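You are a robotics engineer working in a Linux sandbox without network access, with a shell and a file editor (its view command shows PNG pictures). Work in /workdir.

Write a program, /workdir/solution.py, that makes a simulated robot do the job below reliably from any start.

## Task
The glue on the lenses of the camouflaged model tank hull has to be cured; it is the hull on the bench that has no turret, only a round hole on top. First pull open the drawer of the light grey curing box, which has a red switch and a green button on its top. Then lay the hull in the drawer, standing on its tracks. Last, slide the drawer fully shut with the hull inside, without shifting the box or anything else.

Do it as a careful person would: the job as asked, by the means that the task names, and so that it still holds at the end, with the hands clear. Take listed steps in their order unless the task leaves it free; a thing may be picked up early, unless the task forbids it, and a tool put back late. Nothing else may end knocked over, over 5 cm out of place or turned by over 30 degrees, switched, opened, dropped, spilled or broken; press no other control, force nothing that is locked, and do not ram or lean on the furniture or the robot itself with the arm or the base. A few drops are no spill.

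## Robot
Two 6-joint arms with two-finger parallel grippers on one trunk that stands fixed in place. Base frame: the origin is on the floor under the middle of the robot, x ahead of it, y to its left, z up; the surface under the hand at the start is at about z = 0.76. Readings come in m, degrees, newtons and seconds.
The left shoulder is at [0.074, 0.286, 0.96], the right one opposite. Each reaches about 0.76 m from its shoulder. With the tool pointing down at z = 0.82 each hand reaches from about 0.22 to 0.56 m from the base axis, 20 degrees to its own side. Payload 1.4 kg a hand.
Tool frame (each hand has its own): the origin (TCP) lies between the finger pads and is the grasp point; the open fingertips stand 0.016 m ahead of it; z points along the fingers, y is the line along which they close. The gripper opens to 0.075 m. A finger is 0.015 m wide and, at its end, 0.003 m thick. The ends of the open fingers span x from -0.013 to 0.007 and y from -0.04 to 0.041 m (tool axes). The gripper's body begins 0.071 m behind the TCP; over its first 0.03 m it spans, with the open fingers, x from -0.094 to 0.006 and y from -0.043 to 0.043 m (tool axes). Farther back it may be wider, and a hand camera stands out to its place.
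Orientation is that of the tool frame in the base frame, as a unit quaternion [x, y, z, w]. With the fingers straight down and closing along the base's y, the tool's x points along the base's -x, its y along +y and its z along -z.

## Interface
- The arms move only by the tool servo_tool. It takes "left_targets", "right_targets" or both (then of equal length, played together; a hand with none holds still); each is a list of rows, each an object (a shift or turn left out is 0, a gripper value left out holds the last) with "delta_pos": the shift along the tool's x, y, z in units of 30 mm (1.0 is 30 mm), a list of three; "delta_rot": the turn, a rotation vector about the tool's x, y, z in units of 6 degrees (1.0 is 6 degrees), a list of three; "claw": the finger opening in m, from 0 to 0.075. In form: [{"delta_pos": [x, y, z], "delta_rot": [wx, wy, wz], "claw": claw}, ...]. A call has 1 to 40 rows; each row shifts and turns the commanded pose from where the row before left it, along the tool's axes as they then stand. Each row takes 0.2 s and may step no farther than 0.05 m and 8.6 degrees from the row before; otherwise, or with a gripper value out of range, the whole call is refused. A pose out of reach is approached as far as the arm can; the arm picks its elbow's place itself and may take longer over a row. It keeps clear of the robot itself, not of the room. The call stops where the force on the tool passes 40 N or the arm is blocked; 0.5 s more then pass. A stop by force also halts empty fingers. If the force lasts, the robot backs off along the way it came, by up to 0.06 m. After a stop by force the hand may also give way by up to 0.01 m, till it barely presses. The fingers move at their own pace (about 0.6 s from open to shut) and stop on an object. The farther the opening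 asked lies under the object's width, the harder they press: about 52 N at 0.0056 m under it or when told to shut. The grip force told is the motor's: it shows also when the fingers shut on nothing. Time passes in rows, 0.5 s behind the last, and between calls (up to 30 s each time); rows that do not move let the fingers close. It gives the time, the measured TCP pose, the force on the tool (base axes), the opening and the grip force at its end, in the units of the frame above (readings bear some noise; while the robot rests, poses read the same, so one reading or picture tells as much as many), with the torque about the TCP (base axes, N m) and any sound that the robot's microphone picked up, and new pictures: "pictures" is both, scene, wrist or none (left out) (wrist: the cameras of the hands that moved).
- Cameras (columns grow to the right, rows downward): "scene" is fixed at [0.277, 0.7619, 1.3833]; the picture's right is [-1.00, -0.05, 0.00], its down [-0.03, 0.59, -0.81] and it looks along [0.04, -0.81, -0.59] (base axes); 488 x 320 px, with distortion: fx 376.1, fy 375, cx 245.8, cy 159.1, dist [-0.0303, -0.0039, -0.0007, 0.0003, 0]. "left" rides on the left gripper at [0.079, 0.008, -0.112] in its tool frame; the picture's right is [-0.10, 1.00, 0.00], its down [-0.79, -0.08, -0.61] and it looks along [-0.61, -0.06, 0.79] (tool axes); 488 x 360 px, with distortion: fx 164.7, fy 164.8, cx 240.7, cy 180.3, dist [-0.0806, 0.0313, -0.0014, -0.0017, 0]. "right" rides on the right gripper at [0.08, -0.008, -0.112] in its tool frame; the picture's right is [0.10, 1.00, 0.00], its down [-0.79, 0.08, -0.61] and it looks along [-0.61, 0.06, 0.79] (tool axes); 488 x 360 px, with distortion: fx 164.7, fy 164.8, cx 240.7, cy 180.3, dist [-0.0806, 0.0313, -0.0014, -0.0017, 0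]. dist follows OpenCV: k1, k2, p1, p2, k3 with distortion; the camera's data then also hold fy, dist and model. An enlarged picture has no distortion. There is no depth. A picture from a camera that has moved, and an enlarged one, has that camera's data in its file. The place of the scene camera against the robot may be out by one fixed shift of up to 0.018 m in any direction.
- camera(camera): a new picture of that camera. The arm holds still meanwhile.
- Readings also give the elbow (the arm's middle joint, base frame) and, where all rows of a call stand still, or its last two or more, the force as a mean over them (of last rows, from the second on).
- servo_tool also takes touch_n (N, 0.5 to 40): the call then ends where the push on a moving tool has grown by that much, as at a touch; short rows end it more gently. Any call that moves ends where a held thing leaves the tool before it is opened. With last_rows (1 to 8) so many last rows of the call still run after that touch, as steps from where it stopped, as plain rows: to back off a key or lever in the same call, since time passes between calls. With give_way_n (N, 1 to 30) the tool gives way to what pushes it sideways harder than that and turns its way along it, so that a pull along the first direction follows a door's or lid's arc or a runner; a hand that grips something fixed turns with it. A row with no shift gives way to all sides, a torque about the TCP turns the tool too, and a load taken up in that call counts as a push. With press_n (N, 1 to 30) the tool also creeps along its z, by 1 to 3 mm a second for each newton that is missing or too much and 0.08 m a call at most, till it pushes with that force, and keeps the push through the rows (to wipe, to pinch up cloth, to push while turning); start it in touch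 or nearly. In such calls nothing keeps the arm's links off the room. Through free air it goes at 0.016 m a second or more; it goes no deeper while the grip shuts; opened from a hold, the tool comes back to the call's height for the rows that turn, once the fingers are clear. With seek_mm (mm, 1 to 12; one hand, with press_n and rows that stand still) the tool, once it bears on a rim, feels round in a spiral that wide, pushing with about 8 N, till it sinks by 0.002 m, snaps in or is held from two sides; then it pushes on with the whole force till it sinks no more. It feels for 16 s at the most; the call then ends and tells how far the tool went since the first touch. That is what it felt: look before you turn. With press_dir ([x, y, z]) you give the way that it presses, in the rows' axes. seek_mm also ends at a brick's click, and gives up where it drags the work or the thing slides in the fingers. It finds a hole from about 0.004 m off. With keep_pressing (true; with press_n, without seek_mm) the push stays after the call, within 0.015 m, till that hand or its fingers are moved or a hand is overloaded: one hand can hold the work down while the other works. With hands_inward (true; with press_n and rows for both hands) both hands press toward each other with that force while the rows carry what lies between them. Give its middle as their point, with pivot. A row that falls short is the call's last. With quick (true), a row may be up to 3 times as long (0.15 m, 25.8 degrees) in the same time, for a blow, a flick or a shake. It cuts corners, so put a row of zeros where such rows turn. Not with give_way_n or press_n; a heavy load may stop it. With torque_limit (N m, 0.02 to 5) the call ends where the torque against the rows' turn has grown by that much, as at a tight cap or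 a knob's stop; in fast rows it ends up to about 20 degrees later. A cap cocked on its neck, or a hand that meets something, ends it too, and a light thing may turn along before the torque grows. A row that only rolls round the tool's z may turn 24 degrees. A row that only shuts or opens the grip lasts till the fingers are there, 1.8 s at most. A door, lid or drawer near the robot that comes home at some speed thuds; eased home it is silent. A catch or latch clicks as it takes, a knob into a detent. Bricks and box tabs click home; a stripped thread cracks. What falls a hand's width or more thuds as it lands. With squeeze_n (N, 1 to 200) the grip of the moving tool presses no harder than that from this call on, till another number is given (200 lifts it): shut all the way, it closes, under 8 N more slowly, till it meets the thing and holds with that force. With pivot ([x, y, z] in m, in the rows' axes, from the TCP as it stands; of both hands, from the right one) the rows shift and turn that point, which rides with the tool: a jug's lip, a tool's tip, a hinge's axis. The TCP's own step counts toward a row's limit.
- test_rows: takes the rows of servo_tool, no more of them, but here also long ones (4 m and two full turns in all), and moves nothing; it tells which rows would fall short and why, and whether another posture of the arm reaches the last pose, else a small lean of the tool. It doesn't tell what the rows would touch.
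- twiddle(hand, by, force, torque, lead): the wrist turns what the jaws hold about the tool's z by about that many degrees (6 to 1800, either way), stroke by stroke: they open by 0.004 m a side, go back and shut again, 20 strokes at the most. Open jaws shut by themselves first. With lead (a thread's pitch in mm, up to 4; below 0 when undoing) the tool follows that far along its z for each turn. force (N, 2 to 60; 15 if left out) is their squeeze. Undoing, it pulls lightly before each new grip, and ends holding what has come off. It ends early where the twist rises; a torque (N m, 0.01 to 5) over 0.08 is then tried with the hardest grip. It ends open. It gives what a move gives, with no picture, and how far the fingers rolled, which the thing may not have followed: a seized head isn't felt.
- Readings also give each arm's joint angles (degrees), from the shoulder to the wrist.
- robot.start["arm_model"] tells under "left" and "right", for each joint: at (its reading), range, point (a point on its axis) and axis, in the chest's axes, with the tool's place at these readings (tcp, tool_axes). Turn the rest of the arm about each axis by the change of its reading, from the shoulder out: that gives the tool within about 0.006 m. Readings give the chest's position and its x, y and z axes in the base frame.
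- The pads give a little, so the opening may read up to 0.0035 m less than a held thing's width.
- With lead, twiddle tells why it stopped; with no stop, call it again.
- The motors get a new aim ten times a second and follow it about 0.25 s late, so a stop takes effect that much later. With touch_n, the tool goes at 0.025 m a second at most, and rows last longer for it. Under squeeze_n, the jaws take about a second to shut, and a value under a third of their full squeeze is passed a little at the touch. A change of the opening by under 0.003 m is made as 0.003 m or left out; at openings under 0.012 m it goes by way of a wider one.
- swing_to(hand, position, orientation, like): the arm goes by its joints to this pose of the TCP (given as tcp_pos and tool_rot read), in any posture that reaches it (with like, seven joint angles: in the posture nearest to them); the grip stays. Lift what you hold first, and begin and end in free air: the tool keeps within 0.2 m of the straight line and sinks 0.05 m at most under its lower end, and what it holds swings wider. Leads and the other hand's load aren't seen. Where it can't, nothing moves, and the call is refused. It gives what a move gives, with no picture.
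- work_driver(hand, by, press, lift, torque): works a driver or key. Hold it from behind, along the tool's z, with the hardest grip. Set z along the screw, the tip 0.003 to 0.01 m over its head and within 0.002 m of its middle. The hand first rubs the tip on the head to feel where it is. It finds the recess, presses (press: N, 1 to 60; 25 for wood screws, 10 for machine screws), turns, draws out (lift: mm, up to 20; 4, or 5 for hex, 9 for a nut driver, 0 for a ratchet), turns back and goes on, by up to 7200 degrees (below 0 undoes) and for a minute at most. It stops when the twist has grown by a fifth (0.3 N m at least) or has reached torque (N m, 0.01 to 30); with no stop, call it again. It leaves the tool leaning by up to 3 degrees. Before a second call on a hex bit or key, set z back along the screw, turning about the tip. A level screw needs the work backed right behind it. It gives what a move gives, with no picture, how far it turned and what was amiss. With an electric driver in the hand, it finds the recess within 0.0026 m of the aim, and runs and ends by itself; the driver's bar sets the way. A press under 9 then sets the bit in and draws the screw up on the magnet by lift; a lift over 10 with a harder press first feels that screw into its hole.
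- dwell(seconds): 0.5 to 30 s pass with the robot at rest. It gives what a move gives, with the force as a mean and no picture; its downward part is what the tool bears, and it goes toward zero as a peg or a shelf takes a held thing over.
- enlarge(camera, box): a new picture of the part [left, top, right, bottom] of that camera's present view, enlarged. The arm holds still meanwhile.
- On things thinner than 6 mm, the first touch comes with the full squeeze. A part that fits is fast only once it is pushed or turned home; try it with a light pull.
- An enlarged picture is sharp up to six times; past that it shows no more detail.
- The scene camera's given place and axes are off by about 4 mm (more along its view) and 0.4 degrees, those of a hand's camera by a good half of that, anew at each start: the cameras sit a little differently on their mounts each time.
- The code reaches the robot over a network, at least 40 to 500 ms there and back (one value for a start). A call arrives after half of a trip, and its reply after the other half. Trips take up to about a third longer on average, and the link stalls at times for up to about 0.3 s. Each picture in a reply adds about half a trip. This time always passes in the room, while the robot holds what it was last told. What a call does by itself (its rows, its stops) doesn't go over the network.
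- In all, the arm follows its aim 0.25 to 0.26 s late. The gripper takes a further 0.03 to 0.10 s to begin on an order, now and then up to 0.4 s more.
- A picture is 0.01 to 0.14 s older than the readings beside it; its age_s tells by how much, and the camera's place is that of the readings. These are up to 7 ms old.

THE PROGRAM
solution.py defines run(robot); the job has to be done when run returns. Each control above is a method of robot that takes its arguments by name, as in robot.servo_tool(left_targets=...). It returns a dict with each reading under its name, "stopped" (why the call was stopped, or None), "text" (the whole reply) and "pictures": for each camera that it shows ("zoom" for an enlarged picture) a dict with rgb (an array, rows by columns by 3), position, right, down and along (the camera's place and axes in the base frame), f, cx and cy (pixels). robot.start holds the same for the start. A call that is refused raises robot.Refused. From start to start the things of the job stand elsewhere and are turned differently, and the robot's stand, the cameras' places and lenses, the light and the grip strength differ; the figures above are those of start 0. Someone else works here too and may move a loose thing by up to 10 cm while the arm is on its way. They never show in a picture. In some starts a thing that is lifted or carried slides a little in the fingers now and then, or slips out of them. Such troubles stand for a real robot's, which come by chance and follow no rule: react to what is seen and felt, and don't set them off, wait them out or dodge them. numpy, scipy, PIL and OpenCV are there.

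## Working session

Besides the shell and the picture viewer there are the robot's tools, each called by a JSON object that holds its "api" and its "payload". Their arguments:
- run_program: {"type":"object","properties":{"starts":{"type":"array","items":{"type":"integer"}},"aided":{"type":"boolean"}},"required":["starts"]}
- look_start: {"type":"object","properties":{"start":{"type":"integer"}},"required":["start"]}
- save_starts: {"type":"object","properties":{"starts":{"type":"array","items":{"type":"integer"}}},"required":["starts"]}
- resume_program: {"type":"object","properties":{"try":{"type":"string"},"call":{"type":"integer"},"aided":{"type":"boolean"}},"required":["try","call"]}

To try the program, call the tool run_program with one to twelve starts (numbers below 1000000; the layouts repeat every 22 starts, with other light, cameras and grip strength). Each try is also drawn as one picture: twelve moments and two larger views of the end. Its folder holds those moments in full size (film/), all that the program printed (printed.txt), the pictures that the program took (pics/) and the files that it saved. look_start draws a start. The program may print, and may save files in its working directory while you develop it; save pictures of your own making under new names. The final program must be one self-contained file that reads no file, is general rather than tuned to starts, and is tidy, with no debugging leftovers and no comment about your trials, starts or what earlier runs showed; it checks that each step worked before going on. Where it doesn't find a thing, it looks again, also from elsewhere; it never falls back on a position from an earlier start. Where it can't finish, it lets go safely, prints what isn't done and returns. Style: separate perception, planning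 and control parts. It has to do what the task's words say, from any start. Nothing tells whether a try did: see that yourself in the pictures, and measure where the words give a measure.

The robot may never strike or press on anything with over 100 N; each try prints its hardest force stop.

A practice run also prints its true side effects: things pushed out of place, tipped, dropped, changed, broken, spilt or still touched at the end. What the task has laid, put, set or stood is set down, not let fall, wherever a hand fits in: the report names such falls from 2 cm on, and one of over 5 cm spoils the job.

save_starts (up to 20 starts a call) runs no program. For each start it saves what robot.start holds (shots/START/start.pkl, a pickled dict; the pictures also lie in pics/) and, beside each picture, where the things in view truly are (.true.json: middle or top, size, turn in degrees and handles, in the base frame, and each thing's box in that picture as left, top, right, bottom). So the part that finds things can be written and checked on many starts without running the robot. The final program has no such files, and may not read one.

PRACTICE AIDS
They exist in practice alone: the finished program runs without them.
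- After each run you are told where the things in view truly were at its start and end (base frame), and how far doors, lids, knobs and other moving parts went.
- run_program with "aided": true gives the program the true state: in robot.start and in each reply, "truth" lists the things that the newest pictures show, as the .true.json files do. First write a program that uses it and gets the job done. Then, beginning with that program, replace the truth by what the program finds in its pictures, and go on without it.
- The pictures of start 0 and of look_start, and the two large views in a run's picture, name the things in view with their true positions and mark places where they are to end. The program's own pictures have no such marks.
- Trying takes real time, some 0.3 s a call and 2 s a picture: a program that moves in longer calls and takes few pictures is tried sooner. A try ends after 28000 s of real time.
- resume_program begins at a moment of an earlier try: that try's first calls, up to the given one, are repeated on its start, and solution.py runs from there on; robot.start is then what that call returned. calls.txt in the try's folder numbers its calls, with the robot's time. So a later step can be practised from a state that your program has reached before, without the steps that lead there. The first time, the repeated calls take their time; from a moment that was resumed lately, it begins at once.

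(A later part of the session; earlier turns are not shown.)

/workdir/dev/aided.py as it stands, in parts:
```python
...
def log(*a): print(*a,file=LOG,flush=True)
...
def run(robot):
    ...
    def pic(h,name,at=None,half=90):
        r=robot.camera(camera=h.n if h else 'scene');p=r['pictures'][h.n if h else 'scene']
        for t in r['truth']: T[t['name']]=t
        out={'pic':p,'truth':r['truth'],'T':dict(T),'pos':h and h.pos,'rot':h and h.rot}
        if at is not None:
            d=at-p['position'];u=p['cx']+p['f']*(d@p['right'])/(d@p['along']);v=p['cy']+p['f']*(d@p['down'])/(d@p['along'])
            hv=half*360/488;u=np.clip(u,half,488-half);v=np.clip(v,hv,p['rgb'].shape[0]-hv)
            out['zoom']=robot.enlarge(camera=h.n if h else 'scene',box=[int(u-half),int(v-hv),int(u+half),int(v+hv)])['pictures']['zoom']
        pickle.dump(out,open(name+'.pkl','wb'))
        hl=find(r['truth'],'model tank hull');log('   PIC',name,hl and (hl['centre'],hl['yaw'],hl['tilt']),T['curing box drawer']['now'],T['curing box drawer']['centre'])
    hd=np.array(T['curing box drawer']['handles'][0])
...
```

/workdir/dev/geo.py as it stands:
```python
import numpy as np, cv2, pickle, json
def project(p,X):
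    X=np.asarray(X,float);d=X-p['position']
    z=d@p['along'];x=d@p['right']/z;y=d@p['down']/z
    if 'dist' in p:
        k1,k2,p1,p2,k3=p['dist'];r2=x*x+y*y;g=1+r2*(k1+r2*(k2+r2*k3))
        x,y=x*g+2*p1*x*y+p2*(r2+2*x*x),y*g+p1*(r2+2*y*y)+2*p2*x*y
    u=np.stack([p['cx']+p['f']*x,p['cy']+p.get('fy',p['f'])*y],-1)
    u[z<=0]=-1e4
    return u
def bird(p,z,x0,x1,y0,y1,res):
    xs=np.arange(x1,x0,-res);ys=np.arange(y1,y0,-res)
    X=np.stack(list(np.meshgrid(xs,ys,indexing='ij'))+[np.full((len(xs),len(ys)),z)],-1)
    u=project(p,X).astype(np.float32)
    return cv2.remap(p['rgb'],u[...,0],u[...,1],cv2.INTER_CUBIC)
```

View /workdir/dev/v.png

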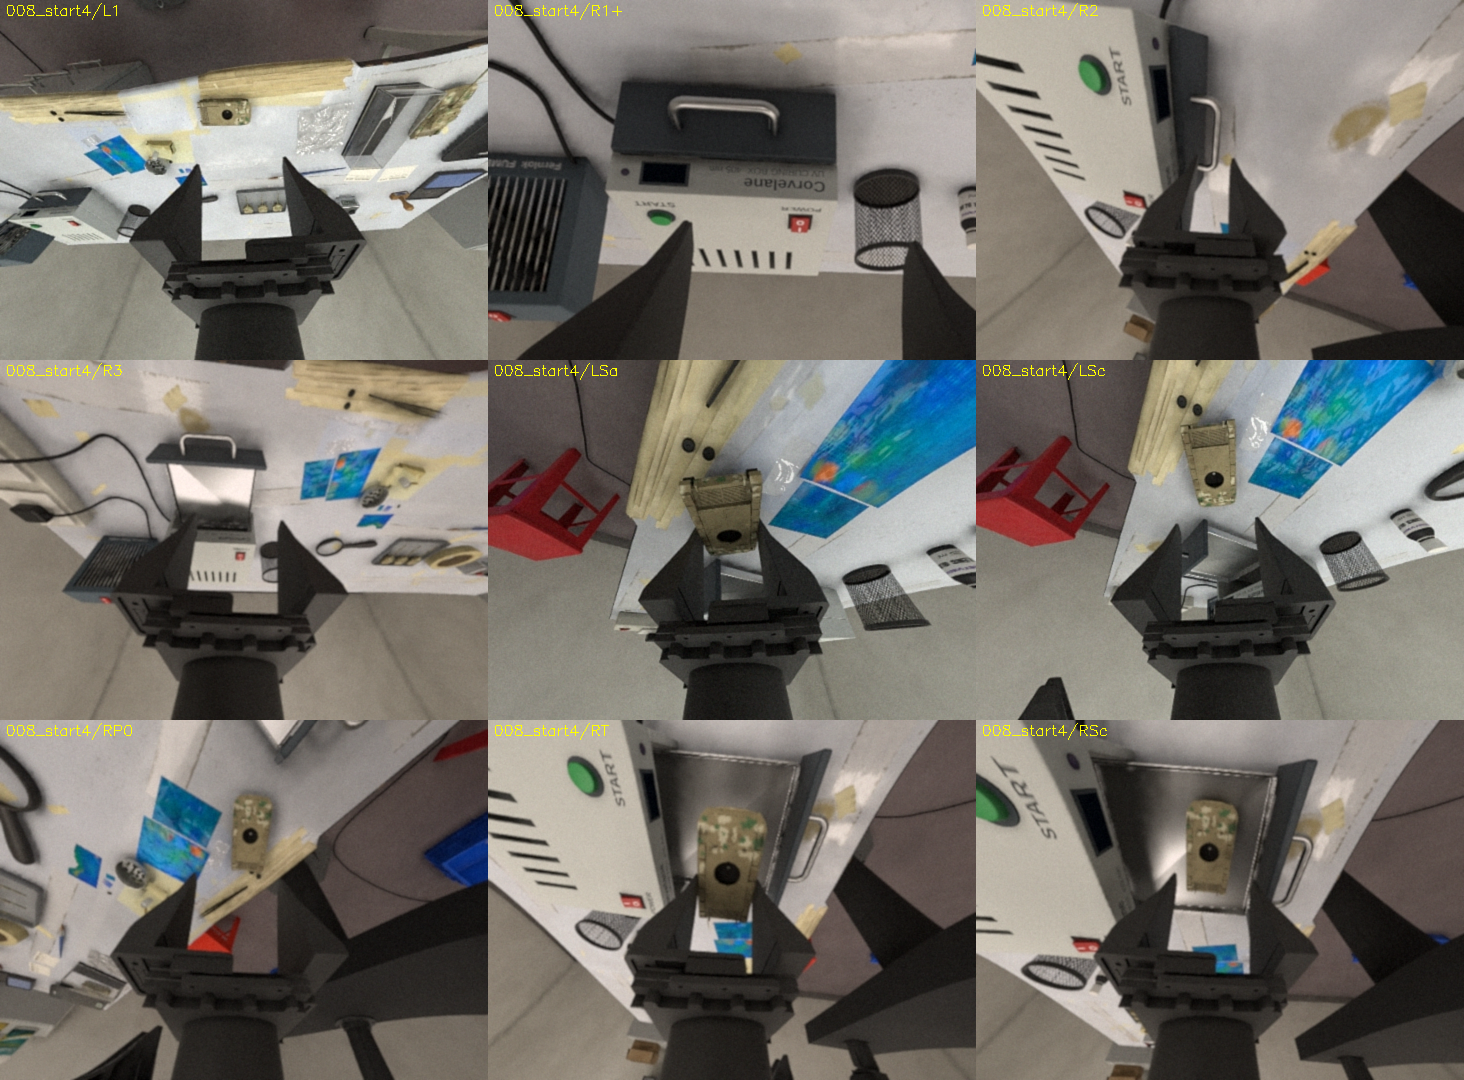

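```bash
cd /workdir; cat > dev/t3.py <<'E'
import sys;sys.path.insert(0,'dev')
from geo import *
def blob(p,kind):
    a=p['rgb'].astype(float)+8
    s=np.log(a[...,1]/np.maximum(a[...,0],a[...,2])) if kind=='g' else np.log(a[...,0]/np.maximum(a[...,1],a[...,2]))
    n,l,st,c=cv2.connectedComponentsWithStats((s>(0.25 if kind=='g' else .5)).astype(np.uint8))
    return c[1:][st[1:,4]>30]
def fix(r):
    p=dict(r['zoom']);hd=np.array(r['T']['curing box drawer']['handles'][0]);C=hd+[0.132,0,-0.046]
    P=np.array([C+[-0.055,-0.06,0.109],C+[-0.055,0.065,0.108]])
    obs=[]
    for X,k in zip(P,'gr'):
        b=blob(p,k);obs.append(b[np.argmin(np.linalg.norm(b-project(p,X),axis=1))])
    e=(np.array(obs)-project(p,P)).mean(0);d=(P.mean(0)-p['position'])@p['along']
    p['position']=p['position']-(e[0]*p['right']+e[1]*p['down'])*d/p['f'];print(e,np.array(obs)-project(p,P))
    return p,C
def plane(p,O,a,b,ra,rb,res=0.0004):
    A=np.arange(*ra,res);B=np.arange(rb[1],rb[0],-res)
    X=O+A[None,:,None]*np.array(a)+B[:,None,None]*np.array(b)
    u=project(p,X).astype(np.float32);im=cv2.remap(p['rgb'],u[...,0],u[...,1],cv2.INTER_CUBIC)
    for t in np.arange(np.ceil(ra[0]*50)/50,ra[1],0.02):
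        c=int((t-ra[0])/res);im[:,c][::6]=(255,0,0);cv2.putText(im,f'{t*1000:.0f}',(c,10),0,.35,(255,255,0))
    for t in np.arange(np.ceil(rb[0]*50)/50,rb[1],0.02):
        c=min(len(B)-1,int((rb[1]-t)/res));im[c][::6]=(255,0,0);cv2.putText(im,f'{t*1000:.0f}',(0,c),0,.35,(255,255,0))
    return im
p,C=fix(pickle.load(open('runs/008_start4/S0.pkl','rb')))
top=plane(p,C+[0,0,0.105],[0,-1,0],[1,0,0],(-.12,.12),(-.11,.11))
p,C=fix(pickle.load(open('runs/009_start9/S0.pkl','rb')))
fr=plane(p,C+[-0.095,0,0],[0,-1,0],[0,0,1],(-.12,.12),(-.01,.11))
fr2=plane(p,C+[-0.103,0,0],[0,-1,0],[0,0,1],(-.12,.12),(-.01,.09))
m=np.vstack([fr,fr2]);H=max(len(m),len(top))
cv2.imwrite('dev/v.png',np.hstack([np.pad(x,((0,H-len(x)),(0,0),(0,0))) for x in (top,m)])[...,::-1])
E
python3 dev/t3.py
```

```text
[13.62752246  6.27816354] [[ 0.34550402 -0.19566348]
 [-0.36270003  0.18881273]]
[ 6.91825315 -3.92219545] [[-0.65660951  0.46483624]
 [ 0.6404255  -0.45695765]]
```

View /workdir/dev/v.png

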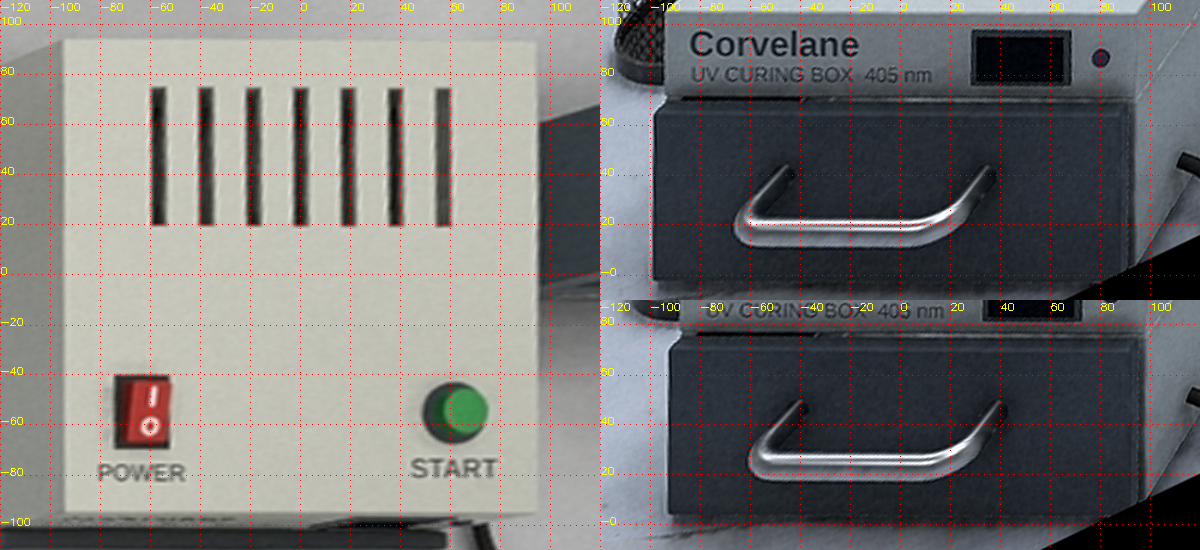

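```bash
cd /workdir; cat > dev/t4.py <<'E'
import sys;sys.path.insert(0,'dev')
from geo import *
import glob
ims=[];ims2=[]
for d in sorted(glob.glob('runs/00[89]*')):
    r=pickle.load(open(d+'/L1.pkl','rb'));p=r['zoom'];c=np.array(r['T']['model tank hull']['centre'])
    im=bird(p,0.778,c[0]-.085,c[0]+.085,c[1]-.08,c[1]+.08,0.001)[:168,:158]
    big=bird(r['pic'],0.76,.3,.6,0,.5,0.004).reshape(-1,3);w=np.percentile(big[big.sum(1)>0],75,axis=0)
    a=np.log((cv2.GaussianBlur(im,(0,0),1.2).astype(float)+4)/(w+4))
    yel=(a[...,0]+a[...,1])/2-a[...,2];lum=a.mean(2)
    f=lambda x:cv2.applyColorMap(np.clip(x*255,0,255).astype(np.uint8),cv2.COLORMAP_JET)[...,::-1]
    ims.append(np.vstack([im,f(yel),f(-lum/1.5)]));print(d,w)
m=np.hstack(ims)
for d in ['008_start4','009_start2','009_start9']:
    r=pickle.load(open('runs/'+d+'/RP1.pkl','rb'));p=r['zoom'];h=r['T']['model tank hull'];c=np.array(h['centre']);a=np.radians(h['yaw']+90)
    u=np.array([np.cos(a),np.sin(a),0]);v=np.array([-np.sin(a),np.cos(a),0])
    A=np.arange(-.071,.071,.0003)[:474];B=np.arange(-.04,.04,.0003)
    X=np.array([c[0],c[1],0.78])+A[None,:,None]*u-B[:,None,None]*v;q=project(p,X).astype(np.float32);im=cv2.remap(p['rgb'],q[...,0],q[...,1],cv2.INTER_CUBIC)
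    for t in np.arange(-.06,.07,.02): im[::5,int((t+.071)/.0003)]=(255,0,0)
    for t in np.arange(-.02,.03,.02): im[int((t+.04)/.0003),::5]=(255,0,0)
    ims2.append(im)
m2=np.hstack(ims2)
cv2.imwrite('dev/v.png',np.vstack([m,m2[:,:m.shape[1]]])[...,::-1])
E
python3 dev/t4.py
```

```text
runs/008_start4 [221. 222. 216.]
runs/009_start1 [219. 216. 226.]
runs/009_start11 [231. 217. 216.]
runs/009_start13 [207. 205. 216.]
runs/009_start18 [176. 190. 212.]
runs/009_start19 [228. 225. 227.]
runs/009_start2 [182. 189. 198.]
runs/009_start5 [176. 173. 176.]
runs/009_start9 [205.  206.5 222. ]
```

View /workdir/dev/v.png

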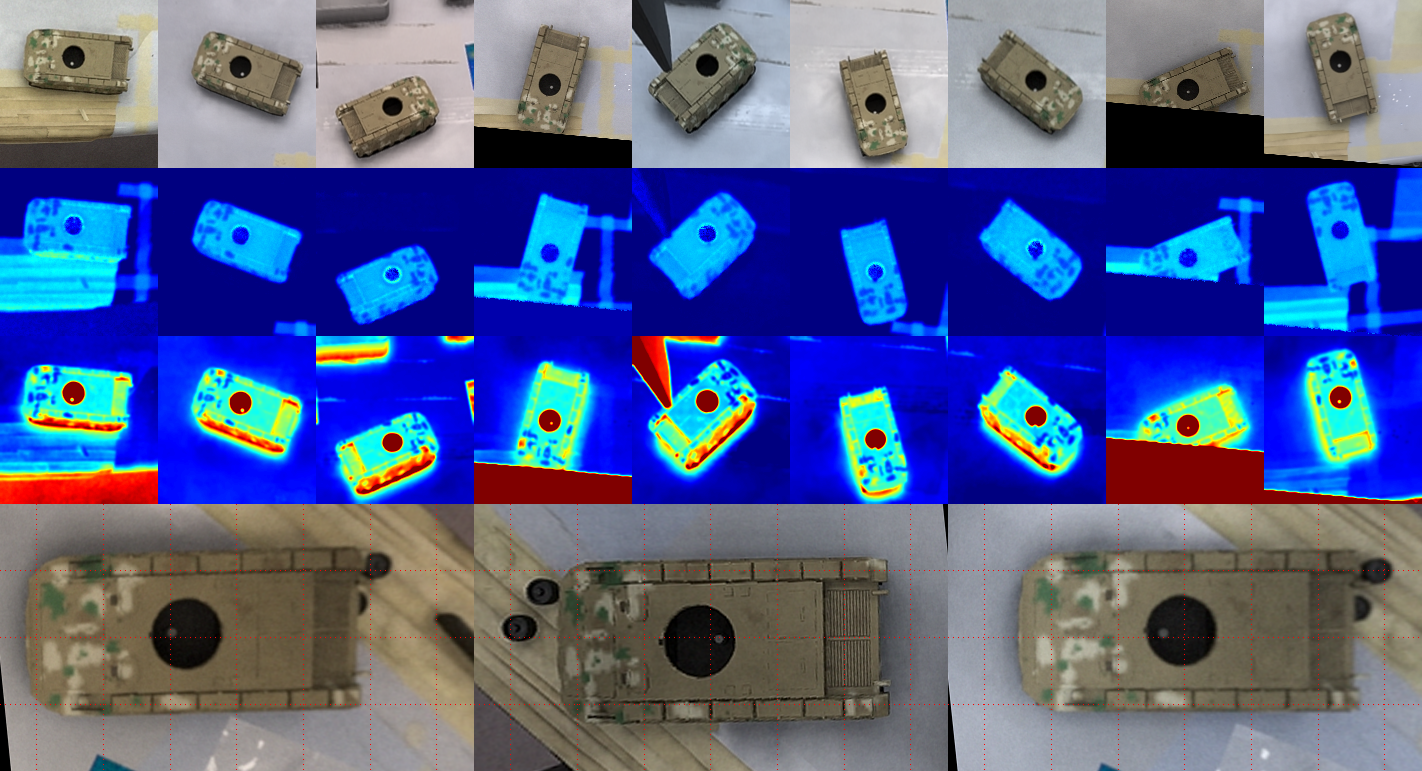

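```bash
cd /workdir; ls; ls dev runs; cat dev/aided.py; cat dev/kin.py; cat dev/geo.py; cat dev/show.py dev/mont.py
```

```text
dev
pics
runs
shots
solution.py
start0
dev:
aided.py
geo.py
ik0.py
kin.py
m_left0.png
m_left1.png
m_right0.png
m_right1.png
m_scene0.png
m_scene1.png
mont.py
show.py
summ.py
t1.py
t2.py
t3.py
t4.py
v.png
xlib.py

runs:
003_start0
004_start0
005_start0
006_start0
007_start4
008_start4
009_start1
009_start11
009_start13
009_start18
009_start19
009_start2
009_start5
009_start9
import numpy as np, pickle, cv2
from scipy.spatial.transform import Rotation as Rot
np.set_printoptions(precision=1,suppress=True,linewidth=160)
LOG=open('log.txt','w')
def log(*a): print(*a,file=LOG,flush=True)
def att(h,t=0,lean=0):
    return Rot.from_euler('ZYX',[h,-t,lean],degrees=True).as_matrix()@np.diag([-1.,1,-1])
def angles(R):
    a=Rot.from_matrix(R@np.diag([-1.,1,-1])).as_euler('ZYX',degrees=True);return np.array([a[0],-a[1],a[2]])
class Hand:
    def __init__(s,robot,name):
        s.r=robot;s.n=name;s.read(robot.start);s.aim=(s.pos,s.rot)
    def read(s,r):
        s.last=r;s.pos=np.array(r[s.n+'_tcp_pos']);s.rot=Rot.from_quat(r[s.n+'_tool_rot']).as_matrix();s.gap=r[s.n+'_finger_gap']
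    def go(s,p,R,step=0.03,claw=None,still=0,tag='',**kw):
        p0,R0=s.pos,s.rot;R=R0 if R is None else R;a0=angles(R0);a1=angles(R)
        n=max(1,int(np.ceil(max(np.linalg.norm(p-p0)/step,np.linalg.norm(a1-a0)/7))))
        rows=[];pp,RR=p0,R0
        for i in range(1,n+1):
            q=p0+(p-p0)*i/n;Q=att(*(a0+(a1-a0)*i/n))
            rows.append({'delta_pos':(RR.T@(q-pp)/0.03).tolist(),'delta_rot':(Rot.from_matrix(RR.T@Q).as_rotvec(degrees=True)/6).tolist()});pp,RR=q,Q
        if claw is not None: rows[0]['claw']=claw
        rows+=[{}]*still
        for i in range(0,len(rows),40):
            s.read(s.r.servo_tool(**{s.n+'_targets':rows[i:i+40]},**kw))
            if s.last['stopped']: break
        l=s.last
        log(f"{tag:10s} t={l['time']} {s.n} {s.pos*1000} err {(s.pos-p)*1000} {Rot.from_matrix(s.rot@R.T).as_rotvec(degrees=True)} Fz {l[s.n+'_ft_force'][2]} gap {s.gap} {l[s.n+'_finger_force']} {l['stopped'] or ''} {[x for x in l['text'].splitlines() if not x.startswith(('left_','right_','chest','time','left joints','right joints'))] or ''}")
        if l['stopped'] or np.linalg.norm(s.pos-p)>0.035: raise Stop()
    def shift(s,d,**kw): s.go(s.pos+d,None,**kw)
    def settle(s,p,R,tol=0.002):
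        for i in range(4):
            if np.linalg.norm(p-s.pos)<tol: break
            s.go(p,R,tag='  settle')
    def claw(s,c,**kw): s.go(s.pos,None,claw=c,tag='claw',**kw)
class Stop(Exception): pass
def find(truth,name): return next((t for t in truth if t['name']==name),None)
def run(robot):
    L=Hand(robot,'left');R=Hand(robot,'right');T={t['name']:t for t in robot.start['truth']}
    def pic(h,name,at=None,half=90):
        r=robot.camera(camera=h.n if h else 'scene');p=r['pictures'][h.n if h else 'scene']
        for t in r['truth']: T[t['name']]=t
        out={'pic':p,'truth':r['truth'],'T':dict(T),'pos':h and h.pos,'rot':h and h.rot}
        if at is not None:
            d=at-p['position'];u=p['cx']+p['f']*(d@p['right'])/(d@p['along']);v=p['cy']+p['f']*(d@p['down'])/(d@p['along'])
            hv=half*360/488;u=np.clip(u,half,488-half);v=np.clip(v,hv,p['rgb'].shape[0]-hv)
            out['zoom']=robot.enlarge(camera=h.n if h else 'scene',box=[int(u-half),int(v-hv),int(u+half),int(v+hv)])['pictures']['zoom']
        pickle.dump(out,open(name+'.pkl','wb'))
        hl=find(r['truth'],'model tank hull');log('   PIC',name,hl and (hl['centre'],hl['yaw'],hl['tilt']),T['curing box drawer']['now'],T['curing box drawer']['centre'])
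    hd=np.array(T['curing box drawer']['handles'][0])
    pic(None,'S0',hd+[0.08,0,0.03],60)
    L.go(np.array([0.36,0.33,1.0]),att(0,15),tag='survey');pic(L,'L1',np.array(T['model tank hull']['centre']),90)
    R.go(np.array([0.42,-0.23,0.98]),att(0,30),tag='survey');pic(R,'R1',hd+[0.03,0,0.02],90)
    R.go(hd+[-0.03,0,0.14],att(0,25),tag='front');pic(R,'R1b',hd+[0.03,0,0.02],100)
    G=att(90,0,-12)
    R.go(hd+[-0.02,0,0.10],G,claw=0.03,tag='over');R.go(hd+[-0.01,0,0.05],G,tag='pre');R.settle(hd+[-0.01,0,0.05],G);pic(R,'R2',hd,130)
    R.go(hd+[0,0,0.003],G,step=0.008,tag='down');R.settle(hd+[0,0,0.003],G,0.003)
    R.claw(0.0,squeeze_n=8);shut=R.pos.copy();R.claw(0.014)
    R.shift([-0.12,0,0],step=0.008,tag='pull')
    for i in range(3):
        d=0.142-(shut[0]-R.pos[0])
        if d<0.003: break
        R.shift([-d,0,0],step=0.008,tag='pull')
    R.shift([0.006,0,0],tag='relax');opened=R.pos.copy()
    R.claw(0.026);R.go(opened+[-0.015,0,0.08],G,step=0.015,tag='up')
    R.go(hd+[-0.12,0.04,0.17],att(0,5),claw=0.075,tag='look');pic(R,'R3',hd+[-0.08,0.06,0],150)
    R.go(np.array([0.33,-0.33,0.98]),att(0,0),tag='park')
    def pick(H,tilt,name,pref):
        for attempt in range(3):
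          for k,up in enumerate((0.11,0.045)):
            t=T['model tank hull'];c=np.array(t['centre']);hh=(t['yaw']+90-pref+90)%180-90+pref
            g=np.array([c[0],c[1],0.782]);A=att(hh,tilt)
            if attempt and not k: H.shift([0,0,0.05])
            H.go(g+[0,0,up],A,claw=0.075,tag='above')
            if k: H.settle(g+[0,0,up],A)
            pic(H,name+str(k)+'_'*attempt,c,100)
          if np.linalg.norm(c-T['model tank hull']['centre'])<0.003: break
        H.go(g+[0,0,0.012],A,step=0.008,tag='down');H.settle(g+[0,0,0.012],A)
        H.go(g+[0,0,-0.018],A,step=0.004,tag='feel');z0=H.pos[2]
        H.shift([0,0,-0.004],tag='feel')
        H.shift([0,0,0.018],step=0.006,tag='unload')
        for i in range(5):
            if H.pos[2]>z0+0.002: break
            H.shift([0,0,0.003],tag='raise')
        pic(H,name+'t',c,100)
        H.claw(0.0,squeeze_n=25);z=H.pos[2];pic(H,name+'g')
        H.go(H.pos+[0,0,0.07],A,step=0.015,tag='lift');pic(H,name+'h',H.pos,100)
        return z
    def put(H,p,A,name):
        H.go(p+[0,0,0.065],A,tag='carry',step=0.02)
        H.go(p+[0,0,0.025],A,step=0.01,tag='lower');H.settle(p+[0,0,0.025],A);pic(H,name+'a',p,130)
        H.go(p+[0,0,-0.012],A,step=0.004,tag='feel');H.shift([0,0,-0.004],tag='feel');pic(H,name+'b')
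        H.shift([0,0,0.012],step=0.006,tag='unload')
        H.claw(0.068);H.go(H.pos+[0,0,0.07],A,step=0.015,tag='up');pic(H,name+'c',p,100)
    z=pick(L,22,'LP',0)
    L.go(np.array([hd[0]-0.155,L.pos[1]-0.05,z+0.065]),att(-50,22),step=0.02,tag='lane')
    put(L,np.array([hd[0]-0.155,hd[1]+0.155,z]),att(-50,22),'LS')
    L.go(np.array([0.33,0.25,0.95]),att(0,10),tag='park')
    R.go(np.array([hd[0]-0.16,hd[1]+0.13,0.95]),att(100,0),tag='via')
    z=pick(R,0,'RP',125)
    R.shift([0,0,0.03],tag='higher')
    p=np.array([hd[0]-0.04,hd[1],z+0.009])
    R.go(p+[0,0,0.09],att(90),tag='carry',step=0.02);pic(R,'RT',p,150)
    put(R,p,att(90),'RS')
    R.shift([0,0,0.03],tag='higher')
    R.go(opened+[-0.01,0,0.09],G,claw=0.03,tag='over');R.go(opened+[-0.01,0,0.05],G,tag='pre');R.settle(opened+[-0.01,0,0.05],G);pic(R,'R8',opened,130)
    R.go(opened,G,step=0.008,tag='down');R.claw(0.0,squeeze_n=8);R.claw(0.014)
    R.shift([shut[0]-R.pos[0]-0.015,0,0],step=0.008,tag='push')
    for i in range(8):
        R.shift([0.005,0,0],step=0.003,tag='push')
        if 'click' in R.last['text']: break
    R.shift([-0.005,0,0],tag='relax');R.claw(0.026);R.go(R.pos+[-0.015,0,0.09],G,step=0.015,tag='up')
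    R.go(hd+[-0.03,0,0.14],att(0,25),claw=0.075,tag='front');pic(R,'R9',hd+[0.03,0,0.02],100)
_run=run
def run(robot):
    try: _run(robot)
    except Stop: print('STOPPED')
import numpy as np, pickle
from scipy.spatial.transform import Rotation as Rot
from scipy.optimize import least_squares
class Arm:
    def __init__(s,m,chest):
        s.at=np.array(m['at']);s.rng=np.array(m['range'],float);s.pt=np.array(m['point'])+chest;s.ax=np.array(m['axis'])
        s.tcp=np.array(m['tcp'])+chest;s.R=Rot.from_matrix(np.array(m['tool_axes']).T).as_matrix()
        s.idx=[i for i in range(7) if s.rng[i,1]>s.rng[i,0]]
    def fk(s,q):
        R=np.eye(3);t=np.zeros(3)
        for i in s.idx:
            Ri=Rot.from_rotvec(s.ax[i]/np.linalg.norm(s.ax[i])*np.radians(q[i]-s.at[i])).as_matrix()
            t=t+R@(s.pt[i]-Ri@s.pt[i]);R=R@Ri
        return R@s.tcp+t,R@s.R
    def ik(s,p,R,q0=None,margin=3):
        q=np.array(s.at if q0 is None else q0,float)
        lo=s.rng[s.idx,0]+margin;hi=s.rng[s.idx,1]-margin
        def f(x):
            q[s.idx]=x;pp,RR=s.fk(q)
            return np.r_[(pp-p)*1000,Rot.from_matrix(RR@R.T).as_rotvec()*200]
        r=least_squares(f,np.clip(q[s.idx],lo+1e-3,hi-1e-3),bounds=(lo,hi),max_nfev=60)
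        q[s.idx]=r.x
        return q.copy(),np.linalg.norm(r.fun)
def pose(yaw,tilt):
    # yaw: heading of -tool x ; tilt: fingers lean toward heading
    R0=np.array([[-1,0,0],[0,1,0],[0,0,-1.]])
    return Rot.from_euler('z',yaw,degrees=True).as_matrix()@Rot.from_euler('y',-tilt,degrees=True).as_matrix()@R0
if __name__=='__main__':
    s=pickle.load(open('shots/0/start.pkl','rb'))
    L=Arm(s['arm_model']['left'],np.array(s['chest position']));Rr=Arm(s['arm_model']['right'],np.array(s['chest position']))
    s1=pickle.load(open('shots/3/start.pkl','rb'))
    print(L.fk(s1['left_joint angles']),s1['left_tcp_pos'],s1['left_tool_rot'])
    print(Rr.fk(s1['right_joint angles']),s1['right_tcp_pos'],s1['right_tool_rot'])
    np.set_printoptions(precision=0,suppress=True)
    print('left max radial reach at z=0.79 by tilt')
    for tilt in [0,10,20,30,40,50,60,70]:
        best=None
        for r in np.arange(0.4,0.8,0.01):
            a=np.radians(-50)
            q,e=L.ik(np.array([0.06+r*np.cos(a),0.3+r*np.sin(a),0.79]),pose(-50,tilt))
            if e<1: best=(round(r,2),q)
        print(tilt,best)
    print('hull picks')
    for p in [(0.29,0.33),(0.45,0.35),(0.56,0.31),(0.535,0.393)]:
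      for tilt in [0,20,30,45]:
        ok=[yaw for yaw in range(-180,180,15) if L.ik(np.array([*p,0.775]),pose(yaw,tilt))[1]<1]
        print(p,tilt,ok)
import numpy as np, cv2, pickle, json
def project(p,X):
    X=np.asarray(X,float);d=X-p['position']
    z=d@p['along'];x=d@p['right']/z;y=d@p['down']/z
    if 'dist' in p:
        k1,k2,p1,p2,k3=p['dist'];r2=x*x+y*y;g=1+r2*(k1+r2*(k2+r2*k3))
        x,y=x*g+2*p1*x*y+p2*(r2+2*x*x),y*g+p1*(r2+2*y*y)+2*p2*x*y
    u=np.stack([p['cx']+p['f']*x,p['cy']+p.get('fy',p['f'])*y],-1)
    u[z<=0]=-1e4
    return u
def bird(p,z,x0,x1,y0,y1,res):
    xs=np.arange(x1,x0,-res);ys=np.arange(y1,y0,-res)
    X=np.stack(list(np.meshgrid(xs,ys,indexing='ij'))+[np.full((len(xs),len(ys)),z)],-1)
    u=project(p,X).astype(np.float32)
    return cv2.remap(p['rgb'],u[...,0],u[...,1],cv2.INTER_CUBIC)
import sys,pickle,cv2,numpy as np
out,cols,sc=sys.argv[1],int(sys.argv[2]),float(sys.argv[3]);ims=[]
for a in sys.argv[4:]:
    z=a.endswith('+');r=pickle.load(open('runs/'+a.rstrip('+')+'.pkl','rb'))
    im=r['zoom' if z else 'pic']['rgb'][...,::-1].copy();im=np.pad(im,((0,360-im.shape[0]),(0,488-im.shape[1]),(0,0)));cv2.putText(im,a,(5,15),0,.5,(0,255,255));ims.append(im)
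while len(ims)%cols: ims.append(ims[0]*0)
m=np.vstack([np.hstack(ims[r:r+cols]) for r in range(0,len(ims),cols)])
cv2.imwrite(out,cv2.resize(m,None,fx=sc,fy=sc,interpolation=cv2.INTER_AREA))
import sys,cv2,numpy as np
out=sys.argv[1];cols=int(sys.argv[2]);sc=float(sys.argv[3])
ims=[cv2.imread(f) for f in sys.argv[4:]]
H=max(i.shape[0] for i in ims);W=max(i.shape[1] for i in ims)
ims=[np.pad(i,((0,H-i.shape[0]),(0,W-i.shape[1]),(0,0))) for i in ims]
while len(ims)%cols: ims.append(ims[0]*0)
m=np.vstack([np.hstack(ims[r:r+cols]) for r in range(0,len(ims),cols)])
cv2.imwrite(out,cv2.resize(m,None,fx=sc,fy=sc,interpolation=cv2.INTER_CUBIC if sc>=1 else cv2.INTER_AREA))
```

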